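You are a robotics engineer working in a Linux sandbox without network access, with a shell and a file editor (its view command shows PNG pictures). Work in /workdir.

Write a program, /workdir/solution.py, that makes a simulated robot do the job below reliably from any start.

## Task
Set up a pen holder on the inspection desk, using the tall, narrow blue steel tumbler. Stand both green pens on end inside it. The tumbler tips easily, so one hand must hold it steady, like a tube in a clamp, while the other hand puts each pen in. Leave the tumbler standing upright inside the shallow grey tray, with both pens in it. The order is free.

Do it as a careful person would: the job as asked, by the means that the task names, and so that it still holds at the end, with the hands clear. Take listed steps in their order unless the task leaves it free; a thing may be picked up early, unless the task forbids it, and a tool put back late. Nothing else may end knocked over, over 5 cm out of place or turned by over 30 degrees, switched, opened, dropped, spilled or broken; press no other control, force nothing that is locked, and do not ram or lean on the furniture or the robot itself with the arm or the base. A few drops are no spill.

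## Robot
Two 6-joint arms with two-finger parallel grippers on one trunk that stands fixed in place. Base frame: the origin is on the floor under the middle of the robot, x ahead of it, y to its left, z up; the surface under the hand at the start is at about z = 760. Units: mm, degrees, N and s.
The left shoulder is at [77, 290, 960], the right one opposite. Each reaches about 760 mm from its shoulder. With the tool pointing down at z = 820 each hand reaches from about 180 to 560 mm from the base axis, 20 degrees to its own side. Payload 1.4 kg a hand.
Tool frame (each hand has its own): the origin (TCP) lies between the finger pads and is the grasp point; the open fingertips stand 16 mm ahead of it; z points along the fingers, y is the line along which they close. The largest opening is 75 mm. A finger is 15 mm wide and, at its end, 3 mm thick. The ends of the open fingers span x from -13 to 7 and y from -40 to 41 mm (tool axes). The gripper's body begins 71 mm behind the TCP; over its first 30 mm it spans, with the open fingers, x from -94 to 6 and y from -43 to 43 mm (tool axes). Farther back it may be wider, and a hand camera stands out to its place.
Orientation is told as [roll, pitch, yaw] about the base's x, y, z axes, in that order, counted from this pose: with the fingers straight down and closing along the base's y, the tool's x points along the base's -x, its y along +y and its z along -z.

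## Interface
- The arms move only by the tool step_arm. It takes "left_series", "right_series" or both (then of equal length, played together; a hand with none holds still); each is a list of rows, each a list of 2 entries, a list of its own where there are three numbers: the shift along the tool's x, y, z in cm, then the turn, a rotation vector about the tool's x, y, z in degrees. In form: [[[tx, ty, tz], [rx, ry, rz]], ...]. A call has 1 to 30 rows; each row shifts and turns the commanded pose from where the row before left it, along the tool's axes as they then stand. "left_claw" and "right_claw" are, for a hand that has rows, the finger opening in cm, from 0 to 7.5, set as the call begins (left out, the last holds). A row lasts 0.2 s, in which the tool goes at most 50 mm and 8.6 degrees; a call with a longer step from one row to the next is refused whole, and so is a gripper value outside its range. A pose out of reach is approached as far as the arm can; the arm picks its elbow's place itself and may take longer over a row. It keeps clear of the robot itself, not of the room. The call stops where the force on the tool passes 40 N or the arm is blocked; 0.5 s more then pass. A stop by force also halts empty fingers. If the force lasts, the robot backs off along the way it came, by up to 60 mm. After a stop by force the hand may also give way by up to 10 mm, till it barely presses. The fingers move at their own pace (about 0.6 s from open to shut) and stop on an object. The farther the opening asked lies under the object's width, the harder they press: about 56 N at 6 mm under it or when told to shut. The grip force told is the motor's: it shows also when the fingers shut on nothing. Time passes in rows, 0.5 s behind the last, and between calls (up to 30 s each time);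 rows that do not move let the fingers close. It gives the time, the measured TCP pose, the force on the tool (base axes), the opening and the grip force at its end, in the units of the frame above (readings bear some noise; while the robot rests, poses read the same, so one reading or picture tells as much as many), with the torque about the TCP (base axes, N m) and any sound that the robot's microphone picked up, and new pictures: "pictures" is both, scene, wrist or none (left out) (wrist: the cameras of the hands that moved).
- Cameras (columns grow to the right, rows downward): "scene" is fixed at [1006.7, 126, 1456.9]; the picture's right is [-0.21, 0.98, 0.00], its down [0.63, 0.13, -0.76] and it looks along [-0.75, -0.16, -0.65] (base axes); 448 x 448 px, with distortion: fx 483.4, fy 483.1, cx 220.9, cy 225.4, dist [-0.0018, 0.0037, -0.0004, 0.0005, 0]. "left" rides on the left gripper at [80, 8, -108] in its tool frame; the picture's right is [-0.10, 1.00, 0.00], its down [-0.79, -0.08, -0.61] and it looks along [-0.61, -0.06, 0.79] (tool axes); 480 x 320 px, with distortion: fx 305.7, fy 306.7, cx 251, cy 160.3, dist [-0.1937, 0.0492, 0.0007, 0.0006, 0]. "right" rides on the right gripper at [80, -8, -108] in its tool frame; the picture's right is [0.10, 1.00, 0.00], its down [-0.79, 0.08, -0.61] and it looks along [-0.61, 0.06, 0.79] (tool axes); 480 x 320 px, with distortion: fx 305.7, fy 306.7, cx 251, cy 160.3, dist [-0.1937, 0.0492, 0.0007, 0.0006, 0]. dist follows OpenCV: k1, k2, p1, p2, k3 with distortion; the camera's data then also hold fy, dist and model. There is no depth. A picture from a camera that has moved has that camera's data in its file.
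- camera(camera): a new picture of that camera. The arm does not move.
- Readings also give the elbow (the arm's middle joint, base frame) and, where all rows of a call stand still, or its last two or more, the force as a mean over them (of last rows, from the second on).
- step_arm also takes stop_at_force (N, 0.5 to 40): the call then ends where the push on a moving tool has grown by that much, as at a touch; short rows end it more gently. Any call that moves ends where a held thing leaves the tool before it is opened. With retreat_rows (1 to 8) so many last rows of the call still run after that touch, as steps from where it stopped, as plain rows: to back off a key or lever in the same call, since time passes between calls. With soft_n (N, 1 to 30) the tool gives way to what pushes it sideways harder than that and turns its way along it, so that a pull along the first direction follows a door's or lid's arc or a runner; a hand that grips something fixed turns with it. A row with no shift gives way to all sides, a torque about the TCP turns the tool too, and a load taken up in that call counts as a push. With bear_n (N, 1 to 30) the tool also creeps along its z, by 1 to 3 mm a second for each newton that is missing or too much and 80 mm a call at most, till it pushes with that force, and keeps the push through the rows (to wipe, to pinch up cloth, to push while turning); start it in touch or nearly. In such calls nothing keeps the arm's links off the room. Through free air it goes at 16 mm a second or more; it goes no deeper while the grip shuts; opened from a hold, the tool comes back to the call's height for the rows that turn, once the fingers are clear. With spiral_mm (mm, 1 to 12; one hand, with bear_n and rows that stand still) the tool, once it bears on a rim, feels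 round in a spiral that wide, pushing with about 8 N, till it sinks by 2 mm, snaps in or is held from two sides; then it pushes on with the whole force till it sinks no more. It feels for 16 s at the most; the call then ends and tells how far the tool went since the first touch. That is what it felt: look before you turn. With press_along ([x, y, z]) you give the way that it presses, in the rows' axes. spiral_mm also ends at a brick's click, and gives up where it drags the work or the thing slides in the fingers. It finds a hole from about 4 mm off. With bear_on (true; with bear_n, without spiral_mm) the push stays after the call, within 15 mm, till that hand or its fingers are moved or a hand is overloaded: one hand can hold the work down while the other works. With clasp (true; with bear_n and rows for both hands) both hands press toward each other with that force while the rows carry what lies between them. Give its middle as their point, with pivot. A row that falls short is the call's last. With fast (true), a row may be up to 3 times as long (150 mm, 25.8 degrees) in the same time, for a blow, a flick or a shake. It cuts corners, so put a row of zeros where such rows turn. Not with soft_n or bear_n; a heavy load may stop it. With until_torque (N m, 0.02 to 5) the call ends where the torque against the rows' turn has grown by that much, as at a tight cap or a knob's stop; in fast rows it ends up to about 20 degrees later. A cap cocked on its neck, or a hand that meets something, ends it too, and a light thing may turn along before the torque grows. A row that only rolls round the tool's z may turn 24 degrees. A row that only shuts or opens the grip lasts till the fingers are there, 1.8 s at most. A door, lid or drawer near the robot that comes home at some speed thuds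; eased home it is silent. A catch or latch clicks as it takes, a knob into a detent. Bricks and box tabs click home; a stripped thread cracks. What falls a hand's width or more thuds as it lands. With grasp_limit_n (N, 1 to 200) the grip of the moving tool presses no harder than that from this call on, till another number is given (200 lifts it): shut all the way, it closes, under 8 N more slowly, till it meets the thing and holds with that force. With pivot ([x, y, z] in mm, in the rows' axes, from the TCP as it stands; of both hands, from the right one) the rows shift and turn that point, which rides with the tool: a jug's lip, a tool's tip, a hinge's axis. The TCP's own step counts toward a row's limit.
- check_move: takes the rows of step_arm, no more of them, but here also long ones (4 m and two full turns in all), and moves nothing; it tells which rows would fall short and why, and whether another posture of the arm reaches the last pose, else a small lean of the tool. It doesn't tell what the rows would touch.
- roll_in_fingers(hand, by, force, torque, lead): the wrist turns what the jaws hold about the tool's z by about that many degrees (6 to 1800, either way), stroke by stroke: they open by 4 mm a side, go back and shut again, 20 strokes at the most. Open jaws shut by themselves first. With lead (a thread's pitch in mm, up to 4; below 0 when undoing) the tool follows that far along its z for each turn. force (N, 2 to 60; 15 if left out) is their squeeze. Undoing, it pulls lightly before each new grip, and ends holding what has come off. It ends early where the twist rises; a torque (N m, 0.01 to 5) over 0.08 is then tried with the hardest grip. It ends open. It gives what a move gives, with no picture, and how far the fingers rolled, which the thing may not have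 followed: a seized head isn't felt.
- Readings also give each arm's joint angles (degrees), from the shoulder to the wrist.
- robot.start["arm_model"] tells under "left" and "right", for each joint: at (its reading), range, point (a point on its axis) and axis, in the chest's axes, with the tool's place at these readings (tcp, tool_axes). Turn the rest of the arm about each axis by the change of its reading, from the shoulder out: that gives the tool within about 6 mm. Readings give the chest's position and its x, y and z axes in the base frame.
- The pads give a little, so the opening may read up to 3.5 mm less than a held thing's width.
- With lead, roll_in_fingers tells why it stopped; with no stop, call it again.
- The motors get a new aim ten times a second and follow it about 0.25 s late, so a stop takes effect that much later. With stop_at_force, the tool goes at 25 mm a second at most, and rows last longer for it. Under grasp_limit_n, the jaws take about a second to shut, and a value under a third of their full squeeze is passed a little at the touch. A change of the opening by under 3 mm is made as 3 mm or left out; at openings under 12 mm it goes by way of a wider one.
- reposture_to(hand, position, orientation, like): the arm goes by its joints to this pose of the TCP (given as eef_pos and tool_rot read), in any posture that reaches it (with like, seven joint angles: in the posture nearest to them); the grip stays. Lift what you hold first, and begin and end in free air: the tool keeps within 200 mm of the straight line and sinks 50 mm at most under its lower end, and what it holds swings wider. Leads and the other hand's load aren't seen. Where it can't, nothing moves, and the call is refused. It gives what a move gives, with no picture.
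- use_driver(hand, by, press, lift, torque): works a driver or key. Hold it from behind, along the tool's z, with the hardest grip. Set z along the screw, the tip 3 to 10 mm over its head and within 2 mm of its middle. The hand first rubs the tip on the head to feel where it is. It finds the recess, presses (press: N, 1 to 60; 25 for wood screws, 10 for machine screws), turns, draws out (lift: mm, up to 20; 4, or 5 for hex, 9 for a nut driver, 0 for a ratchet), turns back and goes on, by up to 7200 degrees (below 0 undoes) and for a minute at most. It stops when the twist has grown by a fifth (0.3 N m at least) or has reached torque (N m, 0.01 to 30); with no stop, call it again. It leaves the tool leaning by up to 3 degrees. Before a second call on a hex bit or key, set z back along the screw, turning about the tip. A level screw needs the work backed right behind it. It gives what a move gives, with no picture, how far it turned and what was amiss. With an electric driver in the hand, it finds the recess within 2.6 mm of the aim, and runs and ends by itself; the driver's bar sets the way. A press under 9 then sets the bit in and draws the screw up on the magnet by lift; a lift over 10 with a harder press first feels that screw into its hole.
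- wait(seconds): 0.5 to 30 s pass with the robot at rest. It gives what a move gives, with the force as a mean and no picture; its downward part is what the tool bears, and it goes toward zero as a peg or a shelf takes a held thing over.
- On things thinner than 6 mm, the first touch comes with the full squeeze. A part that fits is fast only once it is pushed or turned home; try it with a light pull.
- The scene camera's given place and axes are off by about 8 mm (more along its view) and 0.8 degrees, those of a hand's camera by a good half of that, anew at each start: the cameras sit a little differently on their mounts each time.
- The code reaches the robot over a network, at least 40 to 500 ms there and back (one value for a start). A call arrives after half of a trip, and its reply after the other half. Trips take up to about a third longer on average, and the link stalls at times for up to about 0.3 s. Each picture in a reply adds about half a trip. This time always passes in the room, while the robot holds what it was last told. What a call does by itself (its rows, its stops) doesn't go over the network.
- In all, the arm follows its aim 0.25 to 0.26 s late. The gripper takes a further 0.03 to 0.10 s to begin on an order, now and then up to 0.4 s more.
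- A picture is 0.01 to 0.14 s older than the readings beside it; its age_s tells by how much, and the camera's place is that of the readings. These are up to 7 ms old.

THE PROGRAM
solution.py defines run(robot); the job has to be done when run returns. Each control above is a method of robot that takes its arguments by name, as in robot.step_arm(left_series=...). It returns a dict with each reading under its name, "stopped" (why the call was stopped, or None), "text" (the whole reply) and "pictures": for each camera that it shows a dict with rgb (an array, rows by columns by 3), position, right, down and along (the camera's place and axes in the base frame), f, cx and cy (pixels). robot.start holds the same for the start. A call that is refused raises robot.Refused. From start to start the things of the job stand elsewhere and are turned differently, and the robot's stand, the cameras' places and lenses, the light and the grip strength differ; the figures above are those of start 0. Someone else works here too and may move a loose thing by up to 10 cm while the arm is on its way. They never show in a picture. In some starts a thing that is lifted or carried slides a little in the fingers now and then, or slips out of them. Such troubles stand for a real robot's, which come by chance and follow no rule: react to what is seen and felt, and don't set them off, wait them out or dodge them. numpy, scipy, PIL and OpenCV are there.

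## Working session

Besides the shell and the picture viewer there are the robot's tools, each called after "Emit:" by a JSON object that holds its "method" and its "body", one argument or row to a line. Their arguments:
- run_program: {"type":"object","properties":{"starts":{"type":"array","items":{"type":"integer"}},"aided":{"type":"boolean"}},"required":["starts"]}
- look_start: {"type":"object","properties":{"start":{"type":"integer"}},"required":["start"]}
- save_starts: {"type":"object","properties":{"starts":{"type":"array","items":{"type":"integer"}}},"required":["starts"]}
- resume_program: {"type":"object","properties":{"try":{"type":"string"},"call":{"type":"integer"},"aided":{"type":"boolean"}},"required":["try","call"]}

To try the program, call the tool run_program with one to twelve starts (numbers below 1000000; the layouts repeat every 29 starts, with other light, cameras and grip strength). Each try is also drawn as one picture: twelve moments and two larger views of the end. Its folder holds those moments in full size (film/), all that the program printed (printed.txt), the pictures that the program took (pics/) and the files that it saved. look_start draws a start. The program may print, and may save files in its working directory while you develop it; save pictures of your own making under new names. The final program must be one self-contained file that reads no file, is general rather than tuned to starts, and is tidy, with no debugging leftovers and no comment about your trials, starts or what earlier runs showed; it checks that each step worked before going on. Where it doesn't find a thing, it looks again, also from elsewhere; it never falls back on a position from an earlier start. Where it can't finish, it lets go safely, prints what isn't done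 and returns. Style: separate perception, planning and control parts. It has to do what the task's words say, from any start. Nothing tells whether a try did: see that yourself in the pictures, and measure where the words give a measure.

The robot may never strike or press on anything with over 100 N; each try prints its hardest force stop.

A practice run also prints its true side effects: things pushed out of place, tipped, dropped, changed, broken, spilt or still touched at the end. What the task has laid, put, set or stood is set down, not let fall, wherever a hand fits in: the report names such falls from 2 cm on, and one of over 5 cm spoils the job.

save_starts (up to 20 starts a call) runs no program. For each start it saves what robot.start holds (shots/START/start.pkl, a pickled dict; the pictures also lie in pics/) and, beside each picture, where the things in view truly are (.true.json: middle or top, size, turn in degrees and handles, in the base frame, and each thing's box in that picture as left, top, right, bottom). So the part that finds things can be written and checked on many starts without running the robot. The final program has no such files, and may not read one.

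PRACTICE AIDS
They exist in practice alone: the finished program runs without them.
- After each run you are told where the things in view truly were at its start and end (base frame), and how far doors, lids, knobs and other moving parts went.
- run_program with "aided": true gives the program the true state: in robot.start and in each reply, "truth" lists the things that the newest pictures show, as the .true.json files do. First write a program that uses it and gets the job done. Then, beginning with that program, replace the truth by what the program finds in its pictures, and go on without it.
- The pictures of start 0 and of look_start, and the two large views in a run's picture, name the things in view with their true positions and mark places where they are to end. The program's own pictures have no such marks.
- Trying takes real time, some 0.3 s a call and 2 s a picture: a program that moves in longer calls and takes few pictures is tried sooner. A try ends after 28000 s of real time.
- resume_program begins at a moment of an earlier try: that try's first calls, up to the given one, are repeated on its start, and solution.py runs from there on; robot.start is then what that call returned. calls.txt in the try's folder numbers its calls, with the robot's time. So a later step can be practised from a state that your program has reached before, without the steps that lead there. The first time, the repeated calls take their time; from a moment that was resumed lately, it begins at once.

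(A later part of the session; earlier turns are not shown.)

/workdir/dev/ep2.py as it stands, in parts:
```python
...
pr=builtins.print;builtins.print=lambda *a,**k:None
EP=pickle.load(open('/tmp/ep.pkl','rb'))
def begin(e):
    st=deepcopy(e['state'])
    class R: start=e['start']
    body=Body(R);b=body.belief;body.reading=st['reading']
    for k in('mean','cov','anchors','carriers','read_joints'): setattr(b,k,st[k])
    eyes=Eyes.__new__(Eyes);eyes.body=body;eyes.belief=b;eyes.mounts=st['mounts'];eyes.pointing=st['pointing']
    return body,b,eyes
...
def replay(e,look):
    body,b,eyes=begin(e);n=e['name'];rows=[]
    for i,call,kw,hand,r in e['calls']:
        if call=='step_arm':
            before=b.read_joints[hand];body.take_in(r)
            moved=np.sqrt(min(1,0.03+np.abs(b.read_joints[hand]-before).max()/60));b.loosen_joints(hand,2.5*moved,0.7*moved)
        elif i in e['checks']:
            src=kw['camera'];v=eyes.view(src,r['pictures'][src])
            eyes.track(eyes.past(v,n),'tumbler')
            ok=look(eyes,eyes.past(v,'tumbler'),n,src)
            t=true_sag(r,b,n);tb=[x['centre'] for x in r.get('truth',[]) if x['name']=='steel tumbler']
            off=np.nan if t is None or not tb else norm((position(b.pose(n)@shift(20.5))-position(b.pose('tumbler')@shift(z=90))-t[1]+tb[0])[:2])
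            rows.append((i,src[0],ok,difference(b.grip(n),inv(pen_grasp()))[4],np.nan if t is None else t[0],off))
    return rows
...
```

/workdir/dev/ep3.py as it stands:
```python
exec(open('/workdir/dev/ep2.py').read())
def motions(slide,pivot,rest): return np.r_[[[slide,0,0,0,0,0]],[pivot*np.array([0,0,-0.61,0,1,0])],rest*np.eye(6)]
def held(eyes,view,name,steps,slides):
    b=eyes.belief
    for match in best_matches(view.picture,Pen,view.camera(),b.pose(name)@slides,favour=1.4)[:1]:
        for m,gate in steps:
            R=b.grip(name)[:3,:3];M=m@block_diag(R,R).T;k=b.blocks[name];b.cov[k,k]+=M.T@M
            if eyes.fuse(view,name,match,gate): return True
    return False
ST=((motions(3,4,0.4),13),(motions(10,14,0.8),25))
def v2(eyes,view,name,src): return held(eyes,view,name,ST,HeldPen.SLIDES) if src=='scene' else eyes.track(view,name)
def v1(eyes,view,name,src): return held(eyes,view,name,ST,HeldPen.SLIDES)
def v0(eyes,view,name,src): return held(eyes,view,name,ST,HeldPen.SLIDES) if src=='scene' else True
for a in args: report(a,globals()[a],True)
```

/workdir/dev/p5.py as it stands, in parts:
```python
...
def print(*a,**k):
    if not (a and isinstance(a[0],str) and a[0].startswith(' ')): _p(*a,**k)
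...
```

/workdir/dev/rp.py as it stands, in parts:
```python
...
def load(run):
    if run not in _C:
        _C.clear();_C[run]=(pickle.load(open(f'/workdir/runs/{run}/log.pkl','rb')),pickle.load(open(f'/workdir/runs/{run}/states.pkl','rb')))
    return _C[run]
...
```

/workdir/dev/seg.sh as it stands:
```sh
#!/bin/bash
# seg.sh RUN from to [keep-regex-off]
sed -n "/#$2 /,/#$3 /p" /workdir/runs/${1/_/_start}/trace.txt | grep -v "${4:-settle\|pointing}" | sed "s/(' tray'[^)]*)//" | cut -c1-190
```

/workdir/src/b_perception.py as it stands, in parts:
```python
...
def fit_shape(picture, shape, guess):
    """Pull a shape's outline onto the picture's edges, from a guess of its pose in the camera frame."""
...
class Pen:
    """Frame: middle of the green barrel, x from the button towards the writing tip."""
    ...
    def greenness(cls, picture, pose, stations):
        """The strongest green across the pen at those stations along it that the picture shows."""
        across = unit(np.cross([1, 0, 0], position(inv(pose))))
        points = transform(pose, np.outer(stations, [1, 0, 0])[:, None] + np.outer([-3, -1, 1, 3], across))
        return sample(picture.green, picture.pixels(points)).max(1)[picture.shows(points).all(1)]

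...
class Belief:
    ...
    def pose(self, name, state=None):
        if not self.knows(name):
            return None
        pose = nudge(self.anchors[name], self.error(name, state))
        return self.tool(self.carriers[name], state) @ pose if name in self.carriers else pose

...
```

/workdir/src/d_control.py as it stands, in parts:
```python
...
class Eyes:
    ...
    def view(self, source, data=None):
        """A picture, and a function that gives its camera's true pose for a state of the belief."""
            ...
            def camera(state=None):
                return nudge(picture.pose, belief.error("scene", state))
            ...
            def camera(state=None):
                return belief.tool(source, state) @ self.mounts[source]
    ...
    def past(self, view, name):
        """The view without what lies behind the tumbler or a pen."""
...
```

```bash
cd /workdir; cat > dev/tr2.py <<'E'
import pickle,numpy as np
np.set_printoptions(precision=2,suppress=True,linewidth=200)
D=pickle.load(open('/tmp/tray0.pkl','rb'))+pickle.load(open('/tmp/tray1.pkl','rb'))
for d in D: d['ptp']=np.ptp(d['paint']);d['ok']=d['dist']<40 and d['ang']<12
T=[d for d in D if d['ok'] and d['count']>=30 and d['up']>=.4];F=[d for d in D if not d['ok'] and d['count']>=30 and d['up']>=.4]
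print(len(T),len(F))
for k in('share','even','same','ptp','inside','k','lean'):
    print(k,'true',np.percentile([d[k] for d in T],[0,1,5,25,50,75,95,99,100]),'false',np.percentile([d[k] for d in F],[0,5,25,50,75,95,100]))
def rule(d,sh,pt,ev=.82,mins=2,sec=6): return min(d['share']+.1,d['even'],d['same'])>ev and d['ptp']<pt and d['share']>sh and d['sides'][1]>sec and d['sides'][0]>mins
for a in [(.86,.22),(.86,.32),(.8,.32),(.8,.4),(.76,.32),(.76,.32,.82,0),(.72,.32,.82,-1,11),(.8,.32,.75)]:
    f=[d for d in F if rule(d,*a)];t=[d for d in T if rule(d,*a)]
    first={d['tag'][0] for d in t if d['tag'][1]==0 and d['tag'][2]=='scene'};allf={d['tag'][0] for d in D if d['tag'][1]==0}
    print(a,'true',len(t),'false',len(f),'first-scene misses',len(allf-first),'of',len(allf),[(d['tag'],round(d['dist']),round(d['ang']),round(d['share'],2),d['count'],round(d['ptp'],2),d['sides']) for d in f[:6]])
print('closest false');
for d in sorted(F,key=lambda d:-min(d['share']+.1,d['even'],d['same']))[:22]: print(d['tag'],round(d['dist']),round(d['ang']),*[f'{k} {d[k]:.2f}' for k in('share','even','same','ptp','inside','k','lean')],d['count'],d['sides'])
print('scene start misses')
for d in T:
    if d['tag'][1]==0 and d['tag'][2]=='scene' and not any(rule(e,.8,.32) for e in T if e['tag']==d['tag']): print(d['tag'],*[f'{k} {d[k]:.2f}' for k in('share','even','same','ptp','inside')],d['count'],d['sides'])
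E
python3 dev/tr2.py
```

```text
401 1239
share true [0.53 0.63 0.72 0.88 0.97 1.   1.   1.   1.  ] false [0.47 0.55 0.64 0.72 0.83 0.96 1.  ]
even true [0.22 0.42 0.77 0.98 1.   1.   1.   1.   1.  ] false [0.   0.02 0.31 0.53 0.74 1.   1.  ]
same true [0.52 0.6  0.91 1.   1.   1.   1.   1.   1.  ] false [0.   0.05 0.41 0.73 1.   1.   1.  ]
ptp true [0.   0.01 0.01 0.02 0.04 0.07 0.14 0.15 0.24] false [0.   0.01 0.06 0.13 0.21 0.61 0.87]
inside true [-1.44 -1.25 -1.04 -0.41 -0.28 -0.19 -0.1   0.    0.14] false [-1.83 -1.32 -0.52 -0.19 -0.02  0.13  0.71]
k true [-0.05 -0.04 -0.03 -0.01  0.    0.    0.02  0.03  0.04] false [-0.12 -0.08 -0.04 -0.01  0.01  0.04  0.22]
lean true [ 0.05  0.12  0.22  0.5   0.92  2.04  5.12  9.52 11.01] false [ 0.04  0.74  2.09  3.48  5.27  8.62 17.32]
(0.86, 0.22) true 253 false 3 first-scene misses 32 of 96 [(('016_start21', 181, 'scene'), 114, 17, np.float64(1.0), 64, np.float32(0.03), [16, 16, 16, 16]), (('016_start21', 215, 'scene'), 123, 17, np.float64(0.98), 63, np.float32(0.03), [15, 16, 16, 16]), (('016_start21', 234, 'scene'), 124, 16, np.float64(0.92), 44, np.float32(0.04), [5, 10, 13, 16])]
(0.86, 0.32) true 255 false 3 first-scene misses 32 of 96 [(('016_start21', 181, 'scene'), 114, 17, np.float64(1.0), 64, np.float32(0.03), [16, 16, 16, 16]), (('016_start21', 215, 'scene'), 123, 17, np.float64(0.98), 63, np.float32(0.03), [15, 16, 16, 16]), (('016_start21', 234, 'scene'), 124, 16, np.float64(0.92), 44, np.float32(0.04), [5, 10, 13, 16])]
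(0.8, 0.32) true 288 false 3 first-scene misses 25 of 96 [(('016_start21', 181, 'scene'), 114, 17, np.float64(1.0), 64, np.float32(0.03), [16, 16, 16, 16]), (('016_start21', 215, 'scene'), 123, 17, np.float64(0.98), 63, np.float32(0.03), [15, 16, 16, 16]), (('016_start21', 234, 'scene'), 124, 16, np.float64(0.92), 44, np.float32(0.04), [5, 10, 13, 16])]
(0.8, 0.4) true 288 false 3 first-scene misses 25 of 96 [(('016_start21', 181, 'scene'), 114, 17, np.float64(1.0), 64, np.float32(0.03), [16, 16, 16, 16]), (('016_start21', 215, 'scene'), 123, 17, np.float64(0.98), 63, np.float32(0.03), [15, 16, 16, 16]), (('016_start21', 234, 'scene'), 124, 16, np.float64(0.92), 44, np.float32(0.04), [5, 10, 13, 16])]
(0.76, 0.32) true 297 false 4 first-scene misses 21 of 96 [(('015_start2', 18, 'scene'), 45, 2, np.float64(0.8), 51, np.float32(0.02), [10, 11, 14, 16]), (('016_start21', 181, 'scene'), 114, 17, np.float64(1.0), 64, np.float32(0.03), [16, 16, 16, 16]), (('016_start21', 215, 'scene'), 123, 17, np.float64(0.98), 63, np.float32(0.03), [15, 16, 16, 16]), (('016_start21', 234, 'scene'), 124, 16, np.float64(0.92), 44, np.float32(0.04), [5, 10, 13, 16])]
(0.76, 0.32, 0.82, 0) true 308 false 4 first-scene misses 21 of 96 [(('015_start2', 18, 'scene'), 45, 2, np.float64(0.8), 51, np.float32(0.02), [10, 11, 14, 16]), (('016_start21', 181, 'scene'), 114, 17, np.float64(1.0), 64, np.float32(0.03), [16, 16, 16, 16]), (('016_start21', 215, 'scene'), 123, 17, np.float64(0.98), 63, np.float32(0.03), [15, 16, 16, 16]), (('016_start21', 234, 'scene'), 124, 16, np.float64(0.92), 44, np.float32(0.04), [5, 10, 13, 16])]
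(0.72, 0.32, 0.82, -1, 11) true 248 false 2 first-scene misses 26 of 96 [(('016_start21', 181, 'scene'), 114, 17, np.float64(1.0), 64, np.float32(0.03), [16, 16, 16, 16]), (('016_start21', 215, 'scene'), 123, 17, np.float64(0.98), 63, np.float32(0.03), [15, 16, 16, 16])]
(0.8, 0.32, 0.75) true 292 false 4 first-scene misses 23 of 96 [(('016_start21', 181, 'scene'), 114, 17, np.float64(1.0), 64, np.float32(0.03), [16, 16, 16, 16]), (('016_start21', 215, 'scene'), 123, 17, np.float64(0.98), 63, np.float32(0.03), [15, 16, 16, 16]), (('016_start21', 234, 'scene'), 124, 16, np.float64(0.92), 44, np.float32(0.04), [5, 10, 13, 16]), (('019_start104', 0, 'scene'), 42, 0, np.float64(0.94), 60, np.float32(0.08), [13, 15, 16, 16])]
closest false
('016_start21', 181, 'scene') 114 17 share 1.00 even 0.98 same 1.00 ptp 0.03 inside -1.26 k -0.01 lean 0.64 64 [16, 16, 16, 16]
('016_start21', 215, 'scene') 123 17 share 0.98 even 0.98 same 1.00 ptp 0.03 inside -1.32 k -0.01 lean 0.69 63 [15, 16, 16, 16]
('018_start2', 189, 'scene') 37 90 share 0.84 even 0.89 same 1.00 ptp 0.04 inside -0.35 k -0.02 lean 1.06 36 [0, 7, 13, 16]
('016_start21', 234, 'scene') 124 16 share 0.92 even 0.86 same 1.00 ptp 0.04 inside -0.98 k 0.00 lean 0.73 44 [5, 10, 13, 16]
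('015_start2', 231, 'scene') 32 89 share 0.76 even 0.87 same 1.00 ptp 0.03 inside -0.41 k -0.01 lean 4.83 34 [0, 6, 12, 16]
('016_start21', 4, 'left') 226 81 share 0.89 even 0.85 same 1.00 ptp 0.09 inside -0.40 k -0.01 lean 0.68 33 [0, 6, 13, 14]
('020_start107', 0, 'left') 38 86 share 0.73 even 0.84 same 1.00 ptp 0.03 inside -0.15 k 0.02 lean 2.40 41 [0, 11, 14, 16]
('019_start107', 0, 'left') 38 86 share 0.73 even 0.84 same 1.00 ptp 0.03 inside -0.15 k 0.02 lean 2.40 41 [0, 11, 14, 16]
('017_start27', 441, 'scene') 158 16 share 0.73 even 0.84 same 0.98 ptp 0.03 inside -0.23 k 0.00 lean 1.36 38 [5, 6, 11, 16]
('015_start2', 18, 'scene') 45 2 share 0.80 even 0.83 same 0.95 ptp 0.02 inside -0.60 k 0.00 lean 12.08 51 [10, 11, 14, 16]
('018_start28', 168, 'scene') 30 90 share 0.82 even 0.82 same 1.00 ptp 0.05 inside -0.11 k -0.02 lean 1.89 32 [1, 2, 13, 16]
('012_start3', 0, 'scene') 51 88 share 0.72 even 0.88 same 1.00 ptp 0.06 inside -0.14 k -0.02 lean 3.73 46 [3, 11, 16, 16]
('012_start3', 18, 'scene') 35 87 share 0.72 even 0.84 same 1.00 ptp 0.05 inside -0.12 k -0.01 lean 4.09 46 [2, 12, 16, 16]
('016_start25', 16, 'scene') 40 90 share 0.72 even 0.91 same 1.00 ptp 0.03 inside -0.10 k -0.04 lean 6.21 46 [1, 13, 16, 16]
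('016_start25', 72, 'scene') 39 89 share 0.72 even 0.89 same 1.00 ptp 0.03 inside -0.11 k -0.04 lean 6.50 46 [1, 13, 16, 16]
('016_start25', 138, 'scene') 37 89 share 0.72 even 0.91 same 1.00 ptp 0.03 inside -0.11 k -0.04 lean 6.51 46 [1, 13, 16, 16]
('016_start25', 167, 'scene') 37 89 share 0.72 even 0.92 same 1.00 ptp 0.04 inside -0.07 k -0.04 lean 6.52 46 [1, 13, 16, 16]
('3', 0, 'scene') 51 88 share 0.72 even 0.88 same 1.00 ptp 0.06 inside -0.14 k -0.02 lean 3.73 46 [3, 11, 16, 16]
('012_start3', 95, 'scene') 31 89 share 0.72 even 0.81 same 1.00 ptp 0.05 inside -0.11 k -0.02 lean 2.47 46 [2, 12, 16, 16]
('017_start2', 19, 'scene') 46 3 share 0.78 even 0.81 same 1.00 ptp 0.02 inside -0.55 k -0.00 lean 13.94 50 [10, 12, 12, 16]
('019_start104', 0, 'scene') 42 0 share 0.94 even 0.83 same 0.80 ptp 0.08 inside -1.07 k 0.02 lean 3.15 60 [13, 15, 16, 16]
('013_start28', 0, 'scene') 16 90 share 0.70 even 0.83 same 1.00 ptp 0.03 inside -0.06 k 0.01 lean 1.73 45 [0, 13, 16, 16]
scene start misses
('014_start5', 0, 'scene') share 0.84 even 0.81 same 0.94 ptp 0.04 inside -0.53 54 [6, 16, 16, 16]
('015_start12', 0, 'scene') share 0.80 even 1.00 same 0.99 ptp 0.04 inside -0.49 51 [7, 12, 16, 16]
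('016_start15', 0, 'scene') share 0.77 even 0.97 same 1.00 ptp 0.03 inside -0.24 49 [8, 9, 16, 16]
('016_start27', 0, 'scene') share 0.72 even 0.78 same 0.91 ptp 0.01 inside -0.45 46 [5, 12, 13, 16]
('017_start27', 0, 'scene') share 0.72 even 0.78 same 0.91 ptp 0.01 inside -0.45 46 [5, 12, 13, 16]
('018_start27', 0, 'scene') share 0.72 even 0.78 same 0.91 ptp 0.01 inside -0.45 46 [5, 12, 13, 16]
('020_start111', 0, 'scene') share 0.75 even 1.00 same 1.00 ptp 0.01 inside -0.58 48 [5, 11, 16, 16]
('020_start111', 0, 'scene') share 0.75 even 1.00 same 1.00 ptp 0.02 inside -0.56 48 [5, 11, 16, 16]
('12', 0, 'scene') share 0.80 even 1.00 same 0.99 ptp 0.04 inside -0.49 51 [7, 12, 16, 16]
('14', 0, 'scene') share 0.73 even 0.97 same 1.00 ptp 0.04 inside -0.52 47 [7, 8, 16, 16]
('27', 0, 'scene') share 0.72 even 0.78 same 0.91 ptp 0.01 inside -0.45 46 [5, 12, 13, 16]
('015_start14', 0, 'scene') share 0.73 even 0.97 same 1.00 ptp 0.04 inside -0.52 47 [7, 8, 16, 16]
('016_start19', 0, 'scene') share 0.80 even 0.77 same 0.60 ptp 0.02 inside -1.13 51 [9, 10, 16, 16]
('15', 0, 'scene') share 0.77 even 0.97 same 1.00 ptp 0.03 inside -0.24 49 [8, 9, 16, 16]
('19', 0, 'scene') share 0.80 even 0.77 same 0.60 ptp 0.02 inside -1.13 51 [9, 10, 16, 16]
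('5', 0, 'scene') share 0.84 even 0.81 same 0.94 ptp 0.04 inside -0.53 54 [6, 16, 16, 16]
```

```bash
cd /workdir; export OMP_NUM_THREADS=1 OPENBLAS_NUM_THREADS=1; cat > dev/ep4.py <<'E'
exec(open('/workdir/dev/ep2.py').read())
# inside views: green where the pen should be hidden; tumbler match counts
for e in EP:
    body,b,eyes=begin(e);n=e['name'];out=[]
    run=e['run'].replace('_','_start');S=pickle.load(open(f'/workdir/runs/{run}/states.pkl','rb'))
    for i,call,kw,hand,r in e['calls']:
        if call=='camera' and i not in e['checks'] and kw['camera']=='right' and n in S[(i,'right')]['carriers']:
            st=S[(i,'right')]
            for k in('mean','cov','anchors','carriers','read_joints'): setattr(b,k,st[k])
            body.reading=st['reading']
            v=eyes.view('right',r['pictures']['right'])
            g=Pen.greenness(v.picture,inv(v.camera())@b.pose(n),np.linspace(10,36,8))
            p=eyes.past(v,n);m=fit_shape(p.picture,Tumbler,inv(v.camera())@b.pose('tumbler'))
            out.append(f"{i}: n{len(g)} g{np.median(g):.2f} t{m.count if m else 0}/{m.share if m else 0:.2f}")
    pr(e['run'],*out,sep='  ')
E
(python3 dev/ep3.py v0 > /tmp/v0.txt 2>&1) & python3 dev/ep4.py > /tmp/e4.txt 2>&1; wait; cat /tmp/v0.txt; awk 'NF>1' /tmp/e4.txt | paste - - | cut -c1-150
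```

```text
   017_17 42 BAD  r-0/-2 --0/-2(2) r-0/8 s-2/8(1) r-2/5 s-1/5(2)
   017_2 82 BAD  r-0/-4 s0/-3(4) r0/1 s-1/1(4) r-1/1 s-1/1(3) r-1/-2 s-35/-2(22)
   017_2 153 BAD  r0/-5 -0/-5(12) r0/-5 s0/-5(3) r0/-4 s-0/-4(3) r-0/-5 s1/-4(1)
   017_27 138 BAD  r0/-1 s-1/-0(30) r-1/-1 s-0/-1(29) r-0/-0 s-0/-0(30) r-0/-10 s-10/-10(25) r-10/-11 s-14/-11(24) r-14/-12 s-15/-12(24)
   017_27 224 BAD  r0/-1 s-2/-1(14) r-2/1 s-2/1(13) r-2/1 s-2/1(14) r-2/-24 s-47/-24(13)
   017_27 408 BAD  r-0/-5 s-3/-5(50) r-3/-4 s-2/-4(49) r-2/-4 s-4/-4(50)
   018_20 56  blind r0/-0 -0/-0(5) r0/1 -0/1(5) r0/2 -0/2(4)
   018_20 156  blind r-0/-1 --0/-1(3) r-0/5 --0/5(4) r-0/3 --0/3(4)
   018_28 123 BAD  r0/-12 s-16/-13(2) r-16/-8 s-17/-8(4)
   019_101 36 BAD  r6/6 s8/6(4) r8/12 s8/12(5) r8/15 s6/15(4)
   019_104 54 BAD  r-0/-3 s-1/-2(10) r-1/-1 s-2/-1(13) r-2/-1 s-2/-2(15)
   019_107 68  blind r-0/-1 --0/-1(4) r-0/-2 --0/-2(3) r-0/-1 --0/-1(3)
   019_107 134  blind r0/-1 -0/-1(2) r0/4 -0/4(3) r0/4 -0/4(3)
   020_106 58  blind r-0/-1 --0/-1(3) r-0/0 --0/0(4) r-0/0 --0/0(5)
   020_106 122  blind r0/-1 -0/-1(7) r0/0 -0/0(8) r0/1 -0/1(9)
   020_107 62  blind r-0/-2 --0/-2(6) r-0/-1 --0/-1(5) r-0/-1 --0/-1(6)
   020_107 137  blind r-0/-2 --0/-2(5) r-0/3 --0/3(4) r-0/2 --0/2(5)
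   020_110 130 BAD  r-0/-6 s-3/-6(5) r-3/-5 s-3/-5(6) r-3/-4 s-2/-4(9) r-2/-4 s-2/-4(7)
v0 77 episodes, blind 8 own ok 1.00 sag err rms 3.5 >7: 5 offset rms 8.1 >9: 19 of 255
016_15  72: n8 g-0.56 t13/1.00  75: n8 g-0.55 t18/1.00	016_15  142: n8 g-0.56 t21/1.00  145: n8 g-0.56 t21/0.95
016_17  112: n7 g-0.54 t27/1.00  116: n8 g-0.57 t32/1.00	016_17  216: n7 g-0.55 t27/1.00  218: n8 g-0.57 t33/1.00
016_18  77: n8 g-0.57 t27/1.00  80: n8 g-0.56 t24/1.00	016_18  166: n7 g-0.55 t23/1.00  170: n8 g-0.57 t17/1.00
016_19  84: n7 g-0.49 t16/1.00  88: n7 g-0.50 t17/1.00	016_19  148: n7 g-0.48 t17/1.00  151: n7 g-0.51 t19/1.00
016_21  65: n8 g-0.56 t24/1.00  69: n8 g-0.56 t25/1.00	016_21  134: n8 g-0.56 t26/1.00  136: n8 g-0.56 t26/0.96
016_23  71: n8 g-0.49 t19/1.00  74: n8 g-0.48 t16/0.94	016_23  147: n7 g-0.47 t23/1.00  151: n7 g-0.49 t19/1.00
016_24  73: n7 g-0.55 t16/0.94  76: n8 g-0.55 t17/1.00	016_24  138: n7 g-0.55 t18/1.00  142: n8 g-0.53 t13/1.00
016_25  75: n6 g-0.47 t19/1.00  79: n6 g-0.50 t17/1.00	016_25  141: n6 g-0.47 t20/1.00  143: n6 g-0.50 t19/1.00
016_27  71: n5 g-0.56 t29/1.00  74: n6 g-0.58 t32/1.00	016_27  164: n5 g-0.54 t33/1.00  167: n6 g-0.57 t31/1.00
017_17  55: n6 g-0.61 t23/1.00  57: n6 g-0.63 t22/1.00	017_17  115: n7 g-0.61 t20/0.95  117: n7 g-0.63 t24/1.00
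017_2  94: n8 g-0.53 t14/1.00	017_2  168: n7 g-0.49 t28/0.93  172: n8 g-0.51 t31/0.89
017_2  237: n8 g-0.47 t29/1.00  240: n8 g-0.51 t34/1.00	017_21  45: n8 g-0.54 t25/1.00  47: n8 g-0.58 t29/1.00
017_21  114: n8 g-0.55 t25/1.00  118: n8 g-0.57 t23/0.96	017_27  65: n7 g-0.56 t23/1.00  67: n7 g-0.58 t21/1.00
017_27  238: n7 g0.35 t0/0.00	017_27  420: n7 g0.41 t0/0.00  422: n7 g0.42 t10/0.25
018_11  75: n8 g-0.49 t19/0.86  77: n8 g-0.51 t21/0.95	018_11  137: n8 g-0.50 t19/0.90  139: n8 g-0.51 t16/0.76
018_2  92: n8 g-0.51 t25/0.96  95: n8 g-0.52 t27/1.00	018_2  158: n8 g-0.51 t18/1.00  160: n8 g-0.52 t24/1.00
018_20  70: n8 g-0.59 t24/0.92  72: n8 g-0.60 t30/0.91	018_20  168: n8 g-0.58 t24/0.89  170: n8 g-0.60 t23/0.82
018_27  89: n7 g-0.55 t25/1.00  92: n7 g-0.58 t27/0.96	018_27  150: n6 g-0.55 t18/1.00  154: n6 g-0.57 t23/1.00
018_28  68: n8 g-0.42 t14/0.93  71: n8 g-0.43 t25/0.96	018_28  174: n8 g-0.41 t25/1.00  177: n8 g-0.44 t27/1.00
019_100  73: n6 g-0.48 t25/0.93  76: n6 g-0.51 t34/0.94	019_100  197: n6 g-0.47 t30/0.94  201: n6 g-0.50 t36/0.92
019_101  48: n7 g-0.46 t27/0.84  50: n6 g-0.49 t26/0.76	019_101  118: n8 g-0.48 t22/1.00  121: n8 g-0.49 t14/0.93
019_102  68: n7 g-0.56 t20/1.00  71: n7 g-0.55 t16/1.00	019_102  133: n8 g-0.55 t20/1.00  136: n8 g-0.55 t15/1.00
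019_103  77: n6 g-0.45 t26/1.00  79: n6 g-0.48 t21/0.95	019_103  137: n7 g-0.46 t23/1.00  140: n7 g-0.47 t26/1.00
019_104  66: n7 g-0.50 t32/0.91  70: n8 g-0.50 t18/0.90	019_104  153: n8 g-0.47 t29/1.00  155: n8 g-0.49 t22/1.00
019_105  79: n8 g-0.42 t20/1.00  81: n8 g-0.45 t19/1.00	019_105  139: n8 g-0.42 t17/1.00  143: n8 g-0.45 t25/1.00
019_106  73: n2 g-0.52 t23/1.00  77: n2 g-0.55 t23/1.00	019_106  190: n7 g-0.47 t29/1.00  192: n8 g-0.48 t32/1.00
019_107  80: n8 g-0.44 t27/0.93  82: n8 g-0.49 t31/0.91	019_107  145: n8 g-0.47 t17/0.71  149: n8 g-0.49 t21/0.88
020_100  73: n7 g0.30 t29/1.00  76: n7 g0.29 t30/0.97	020_100  135: n6 g-0.48 t26/0.96  139: n6 g-0.50 t34/1.00
020_106  71: n6 g-0.54 t14/1.00  74: n6 g-0.57 t14/1.00	020_106  135: n7 g-0.56 t17/1.00  138: n7 g-0.59 t14/1.00
020_107  74: n8 g-0.45 t29/1.00  77: n8 g-0.49 t31/0.91	020_107  149: n8 g-0.48 t25/0.93  153: n8 g-0.49 t26/0.87
020_108  50: n8 g-0.51 t22/1.00  52: n8 g-0.55 t28/0.97	020_108  119: n8 g-0.53 t28/1.00  122: n8 g-0.56 t30/1.00
020_109  89: n6 g-0.62 t23/0.96  93: n6 g-0.62 t25/1.00	020_109  152: n8 g-0.58 t26/1.00  154: n8 g-0.58 t25/1.00
020_110  80: n8 g-0.53 t15/1.00  82: n8 g-0.54 t15/1.00	020_110  190: n8 g-0.52 t22/1.00  192: n8 g-0.54 t17/1.00
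020_111  77: n5 g-0.51 t19/1.00  80: n5 g-0.54 t21/0.95	020_111  142: n7 g0.42 t21/0.91  145: n7 g0.42 t20/0.91
020_112  66: n5 g-0.52 t16/1.00  69: n5 g-0.54 t15/1.00	020_112  135: n5 g-0.51 t23/1.00  139: n5 g-0.55 t22/1.00
```

```bash
cd /workdir; export OMP_NUM_THREADS=1 OPENBLAS_NUM_THREADS=1; dev/seg.sh 020_100 60 88 'pointing\|settle'; python3 dev/rp.py 020_start100 3 1 65 70 73 76 71 tumbler pen
```

```text
    #60 camera right ('mbler', 558, -138, 850, -135, 0) ('pen', 523, -227, 918, 96, 92) ('pen', 431, -168, 765, -84, 0) 
      fuse tumbler share 0.94/34 surprise 2 
      fuse pen 2 share 1.00/19 surprise 1 
      in hand right [-0.7 -0.5 -1.2  0.1 -0.3 -0.1] [ 527.9 -231.5  920.4] [  -1.4   -2.4 -100. ]
    #61 camera scene ('mbler', 558, -138, 850, -135, 0) ('pen', 523, -227, 918, 95, 92) ('pen', 431, -168, 765, -84, 0) 
      fuse pen 2 share 1.00/12 surprise 3 
      in hand scene [-1.3 -0.4 -0.5  0.1 -3.  -0.2] [ 529.7 -229.6  920.2] [   1.1    2.1 -100. ]
    #62 r n8  t 100.8 [516.5, -233.1, 1083.6] F [1.5, 0.8, 1.2] w 8.8 45.5 
    #63 r n8  t 103.0 [546.1, -163.9, 1078.3] F [-8.0, 0.9, -4.0] w 8.8 46.0 
    #64 r n3  t 104.3 [550.1, -163.7, 1079.2] F [-6.1, 0.3, -3.5] w 8.8 45.6 
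    #65 camera right ('mbler', 558, -138, 850, -135, 0) ('pen', 554, -146, 1031, 70, 97) ('pen', 431, -168, 765, -84, 0) 
      fuse pen 2 share 0.90/18 surprise 3 
      in hand right [-2.3 -0.5 -0.6 -0.1 -1.8  0.2] [ 561.4 -148.4 1035.6] [  4.7  11.6 -99.2]
    #66 camera scene ('mbler', 558, -138, 850, -135, 0) ('pen', 554, -146, 1031, 70, 97) ('pen', 431, -168, 765, -84, 0) 
      fuse pen 2 share 1.00/22 surprise 2 
      in hand scene [-1.  -0.5 -2.1 -0.1 -4.2  0.1] [ 559.9 -148.  1035.8] [  6.1  15.1 -98.7]
    #67 r n8  t 107.4 [550.9, -160.9, 1019.5] F [5.5, -1.4, 1.5] w 8.8 45.3 
    #68 camera right ('mbler', 558, -138, 850, -135, 0) ('pen', 555, -144, 971, 76, 97) ('pen', 431, -168, 765, -84, 0) 
      fuse pen 2 share 0.92/23 surprise 57 REFUSED
      fuse pen 2 share 0.92/23 surprise 14 
      in hand right [-36.1  -0.4   7.6  -0.9  -7.1   1.2] [ 570.  -121.2 1002.6] [  4.3  19.7 -97.9]
    #69 camera scene ('mbler', 558, -138, 850, -135, 0) ('pen', 555, -144, 971, 76, 97) ('pen', 431, -168, 765, -84, 0) 
      fuse pen 2 share 1.00/14 surprise 12 
      in hand scene [-31.8  -1.3  -8.   -0.7   2.    1.1] [ 559.8 -137.5 1006.4] [ -1.2   5.9 -99.8]
    #70 r n7  t 110.4 [551.1, -156.6, 980.4] F [0.1, -0.3, 1.1] w 8.8 46.1 
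    #71 r n3  t 111.6 [552.1, -156.9, 966.8] F [-6.5, 0.1, -2.0] w 8.8 45.7 
    #72 r n3  t 112.9 [555.3, -157.1, 968.7] F [-0.8, 0.5, -0.3] w 8.8 45.6 
    #73 camera right ('mbler', 558, -138, 850, -135, 0) ('pen', 558, -147, 918, -63, 89) ('pen', 431, -168, 765, -84, 0) 
      fuse tumbler share 1.00/29 surprise 5 
    #74 r n5  t 114.8 [553.2, -145.4, 963.3] F [-5.2, -0.4, -2.2] w 8.8 45.9 
    #75 r n3  t 116.1 [554.1, -146.3, 960.2] F [-4.5, -0.8, -0.7] w 8.8 45.6 
    #76 camera right ('mbler', 558, -138, 850, -135, 0) ('pen', 555, -142, 909, -111, 84) ('pen', 431, -168, 765, -84, 0) 
      fuse tumbler share 0.97/30 surprise 3 
    #77 r n4  t 117.9 [555.0, -145.9, 950.6] F [0.6, -0.7, 0.5] w 8.8 45.4 
    #78 r n6  t 119.7 [556.1, -144.9, 931.1] F [3.3, -0.5, 2.7] w 8.8 45.6 
    #79 r n3  t 121.0 [556.5, -144.5, 930.6] F [-1.6, -0.2, 1.0] w 8.8 45.6 
    #80 r n3  t 122.3 [556.3, -144.8, 930.7] F [-4.3, -1.0, 0.2] w 8.8 45.2 
      home [-2.1 -0.5 -1.   0.1  0.8  0.1]
    #81 r n4 {'right_claw': 1.8} t 123.9 [556.4, -143.6, 932.1] F [-5.29, -0.3, -0.54] w 17.7 0.0 
    #82 r n12  t 127.0 [546.3, -160.8, 1074.7] F [-4.7, 0.5, -3.2] w 18.0 0.0 
    #83 camera right ('mbler', 558, -138, 850, -135, 0) ('pen', 562, -131, 837, -111, 77) ('pen', 431, -168, 765, -84, 0) 
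    #84 camera scene ('mbler', 558, -138, 850, -135, 0) ('pen', 562, -131, 837, -111, 77) ('pen', 431, -168, 765, -84, 0) 
      fuse tray share 1.00/64 surprise 0 
      gone? pen 1 False 1.1
  fetch relay pen 1 -42.05129130641659 {'pen 1': (array([ 439.2, -147.3,  765.2]), -85)}
    #85 r n28 {'right_claw': 3.6} t 134.1 [431.5, -205.9, 827.9] F [1.6, -0.7, -0.2] w 36.0 0.0 
    #86 r n3  t 135.4 [436.9, -202.8, 831.3] F [-1.7, -1.0, -0.5] w 36.0 0.0 
    #87 camera right ('mbler', 558, -138, 850, -135, 0) ('pen', 562, -131, 837, -110, 76) ('pen', 431, -168, 765, -84, 0) 
      fuse pen 1 share 1.00/16 surprise 3 
      offset 55.0 [-1.2  1.2  2.   0.5  0.1 -0.8]
    #88 r n5  t 137.4 [440.5, -202.6, 801.8] F [0.8, -0.1, 1.1] w 36.0 0.1 
65 pen 2 share 1.00/20 merit 0.30 [ 0.8  1.5  1.5 -0.4  1.2  0.1]Traceback (most recent call last):
  File "/workdir/dev/rp.py", line 33, in <module>
    mont([draw(run,i,sc,names) for i in ids],'/workdir/pics/m1.png',int(sys.argv[2]),1.0,ids)
          ~~~~^^^^^^^^^^^^^^^^
  File "/workdir/dev/rp.py", line 19, in draw
    eyes,v,data=restore(run,i,src);b=eyes.belief
                ~~~~~~~^^^^^^^^^^^
  File "/workdir/dev/rp.py", line 10, in restore
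    L,S=load(run);src=src or L[i][1]['camera'];st=deepcopy(S[(i,src)])
                             ~~~~~~~^^^^^^^^^^
KeyError: 'camera'
```

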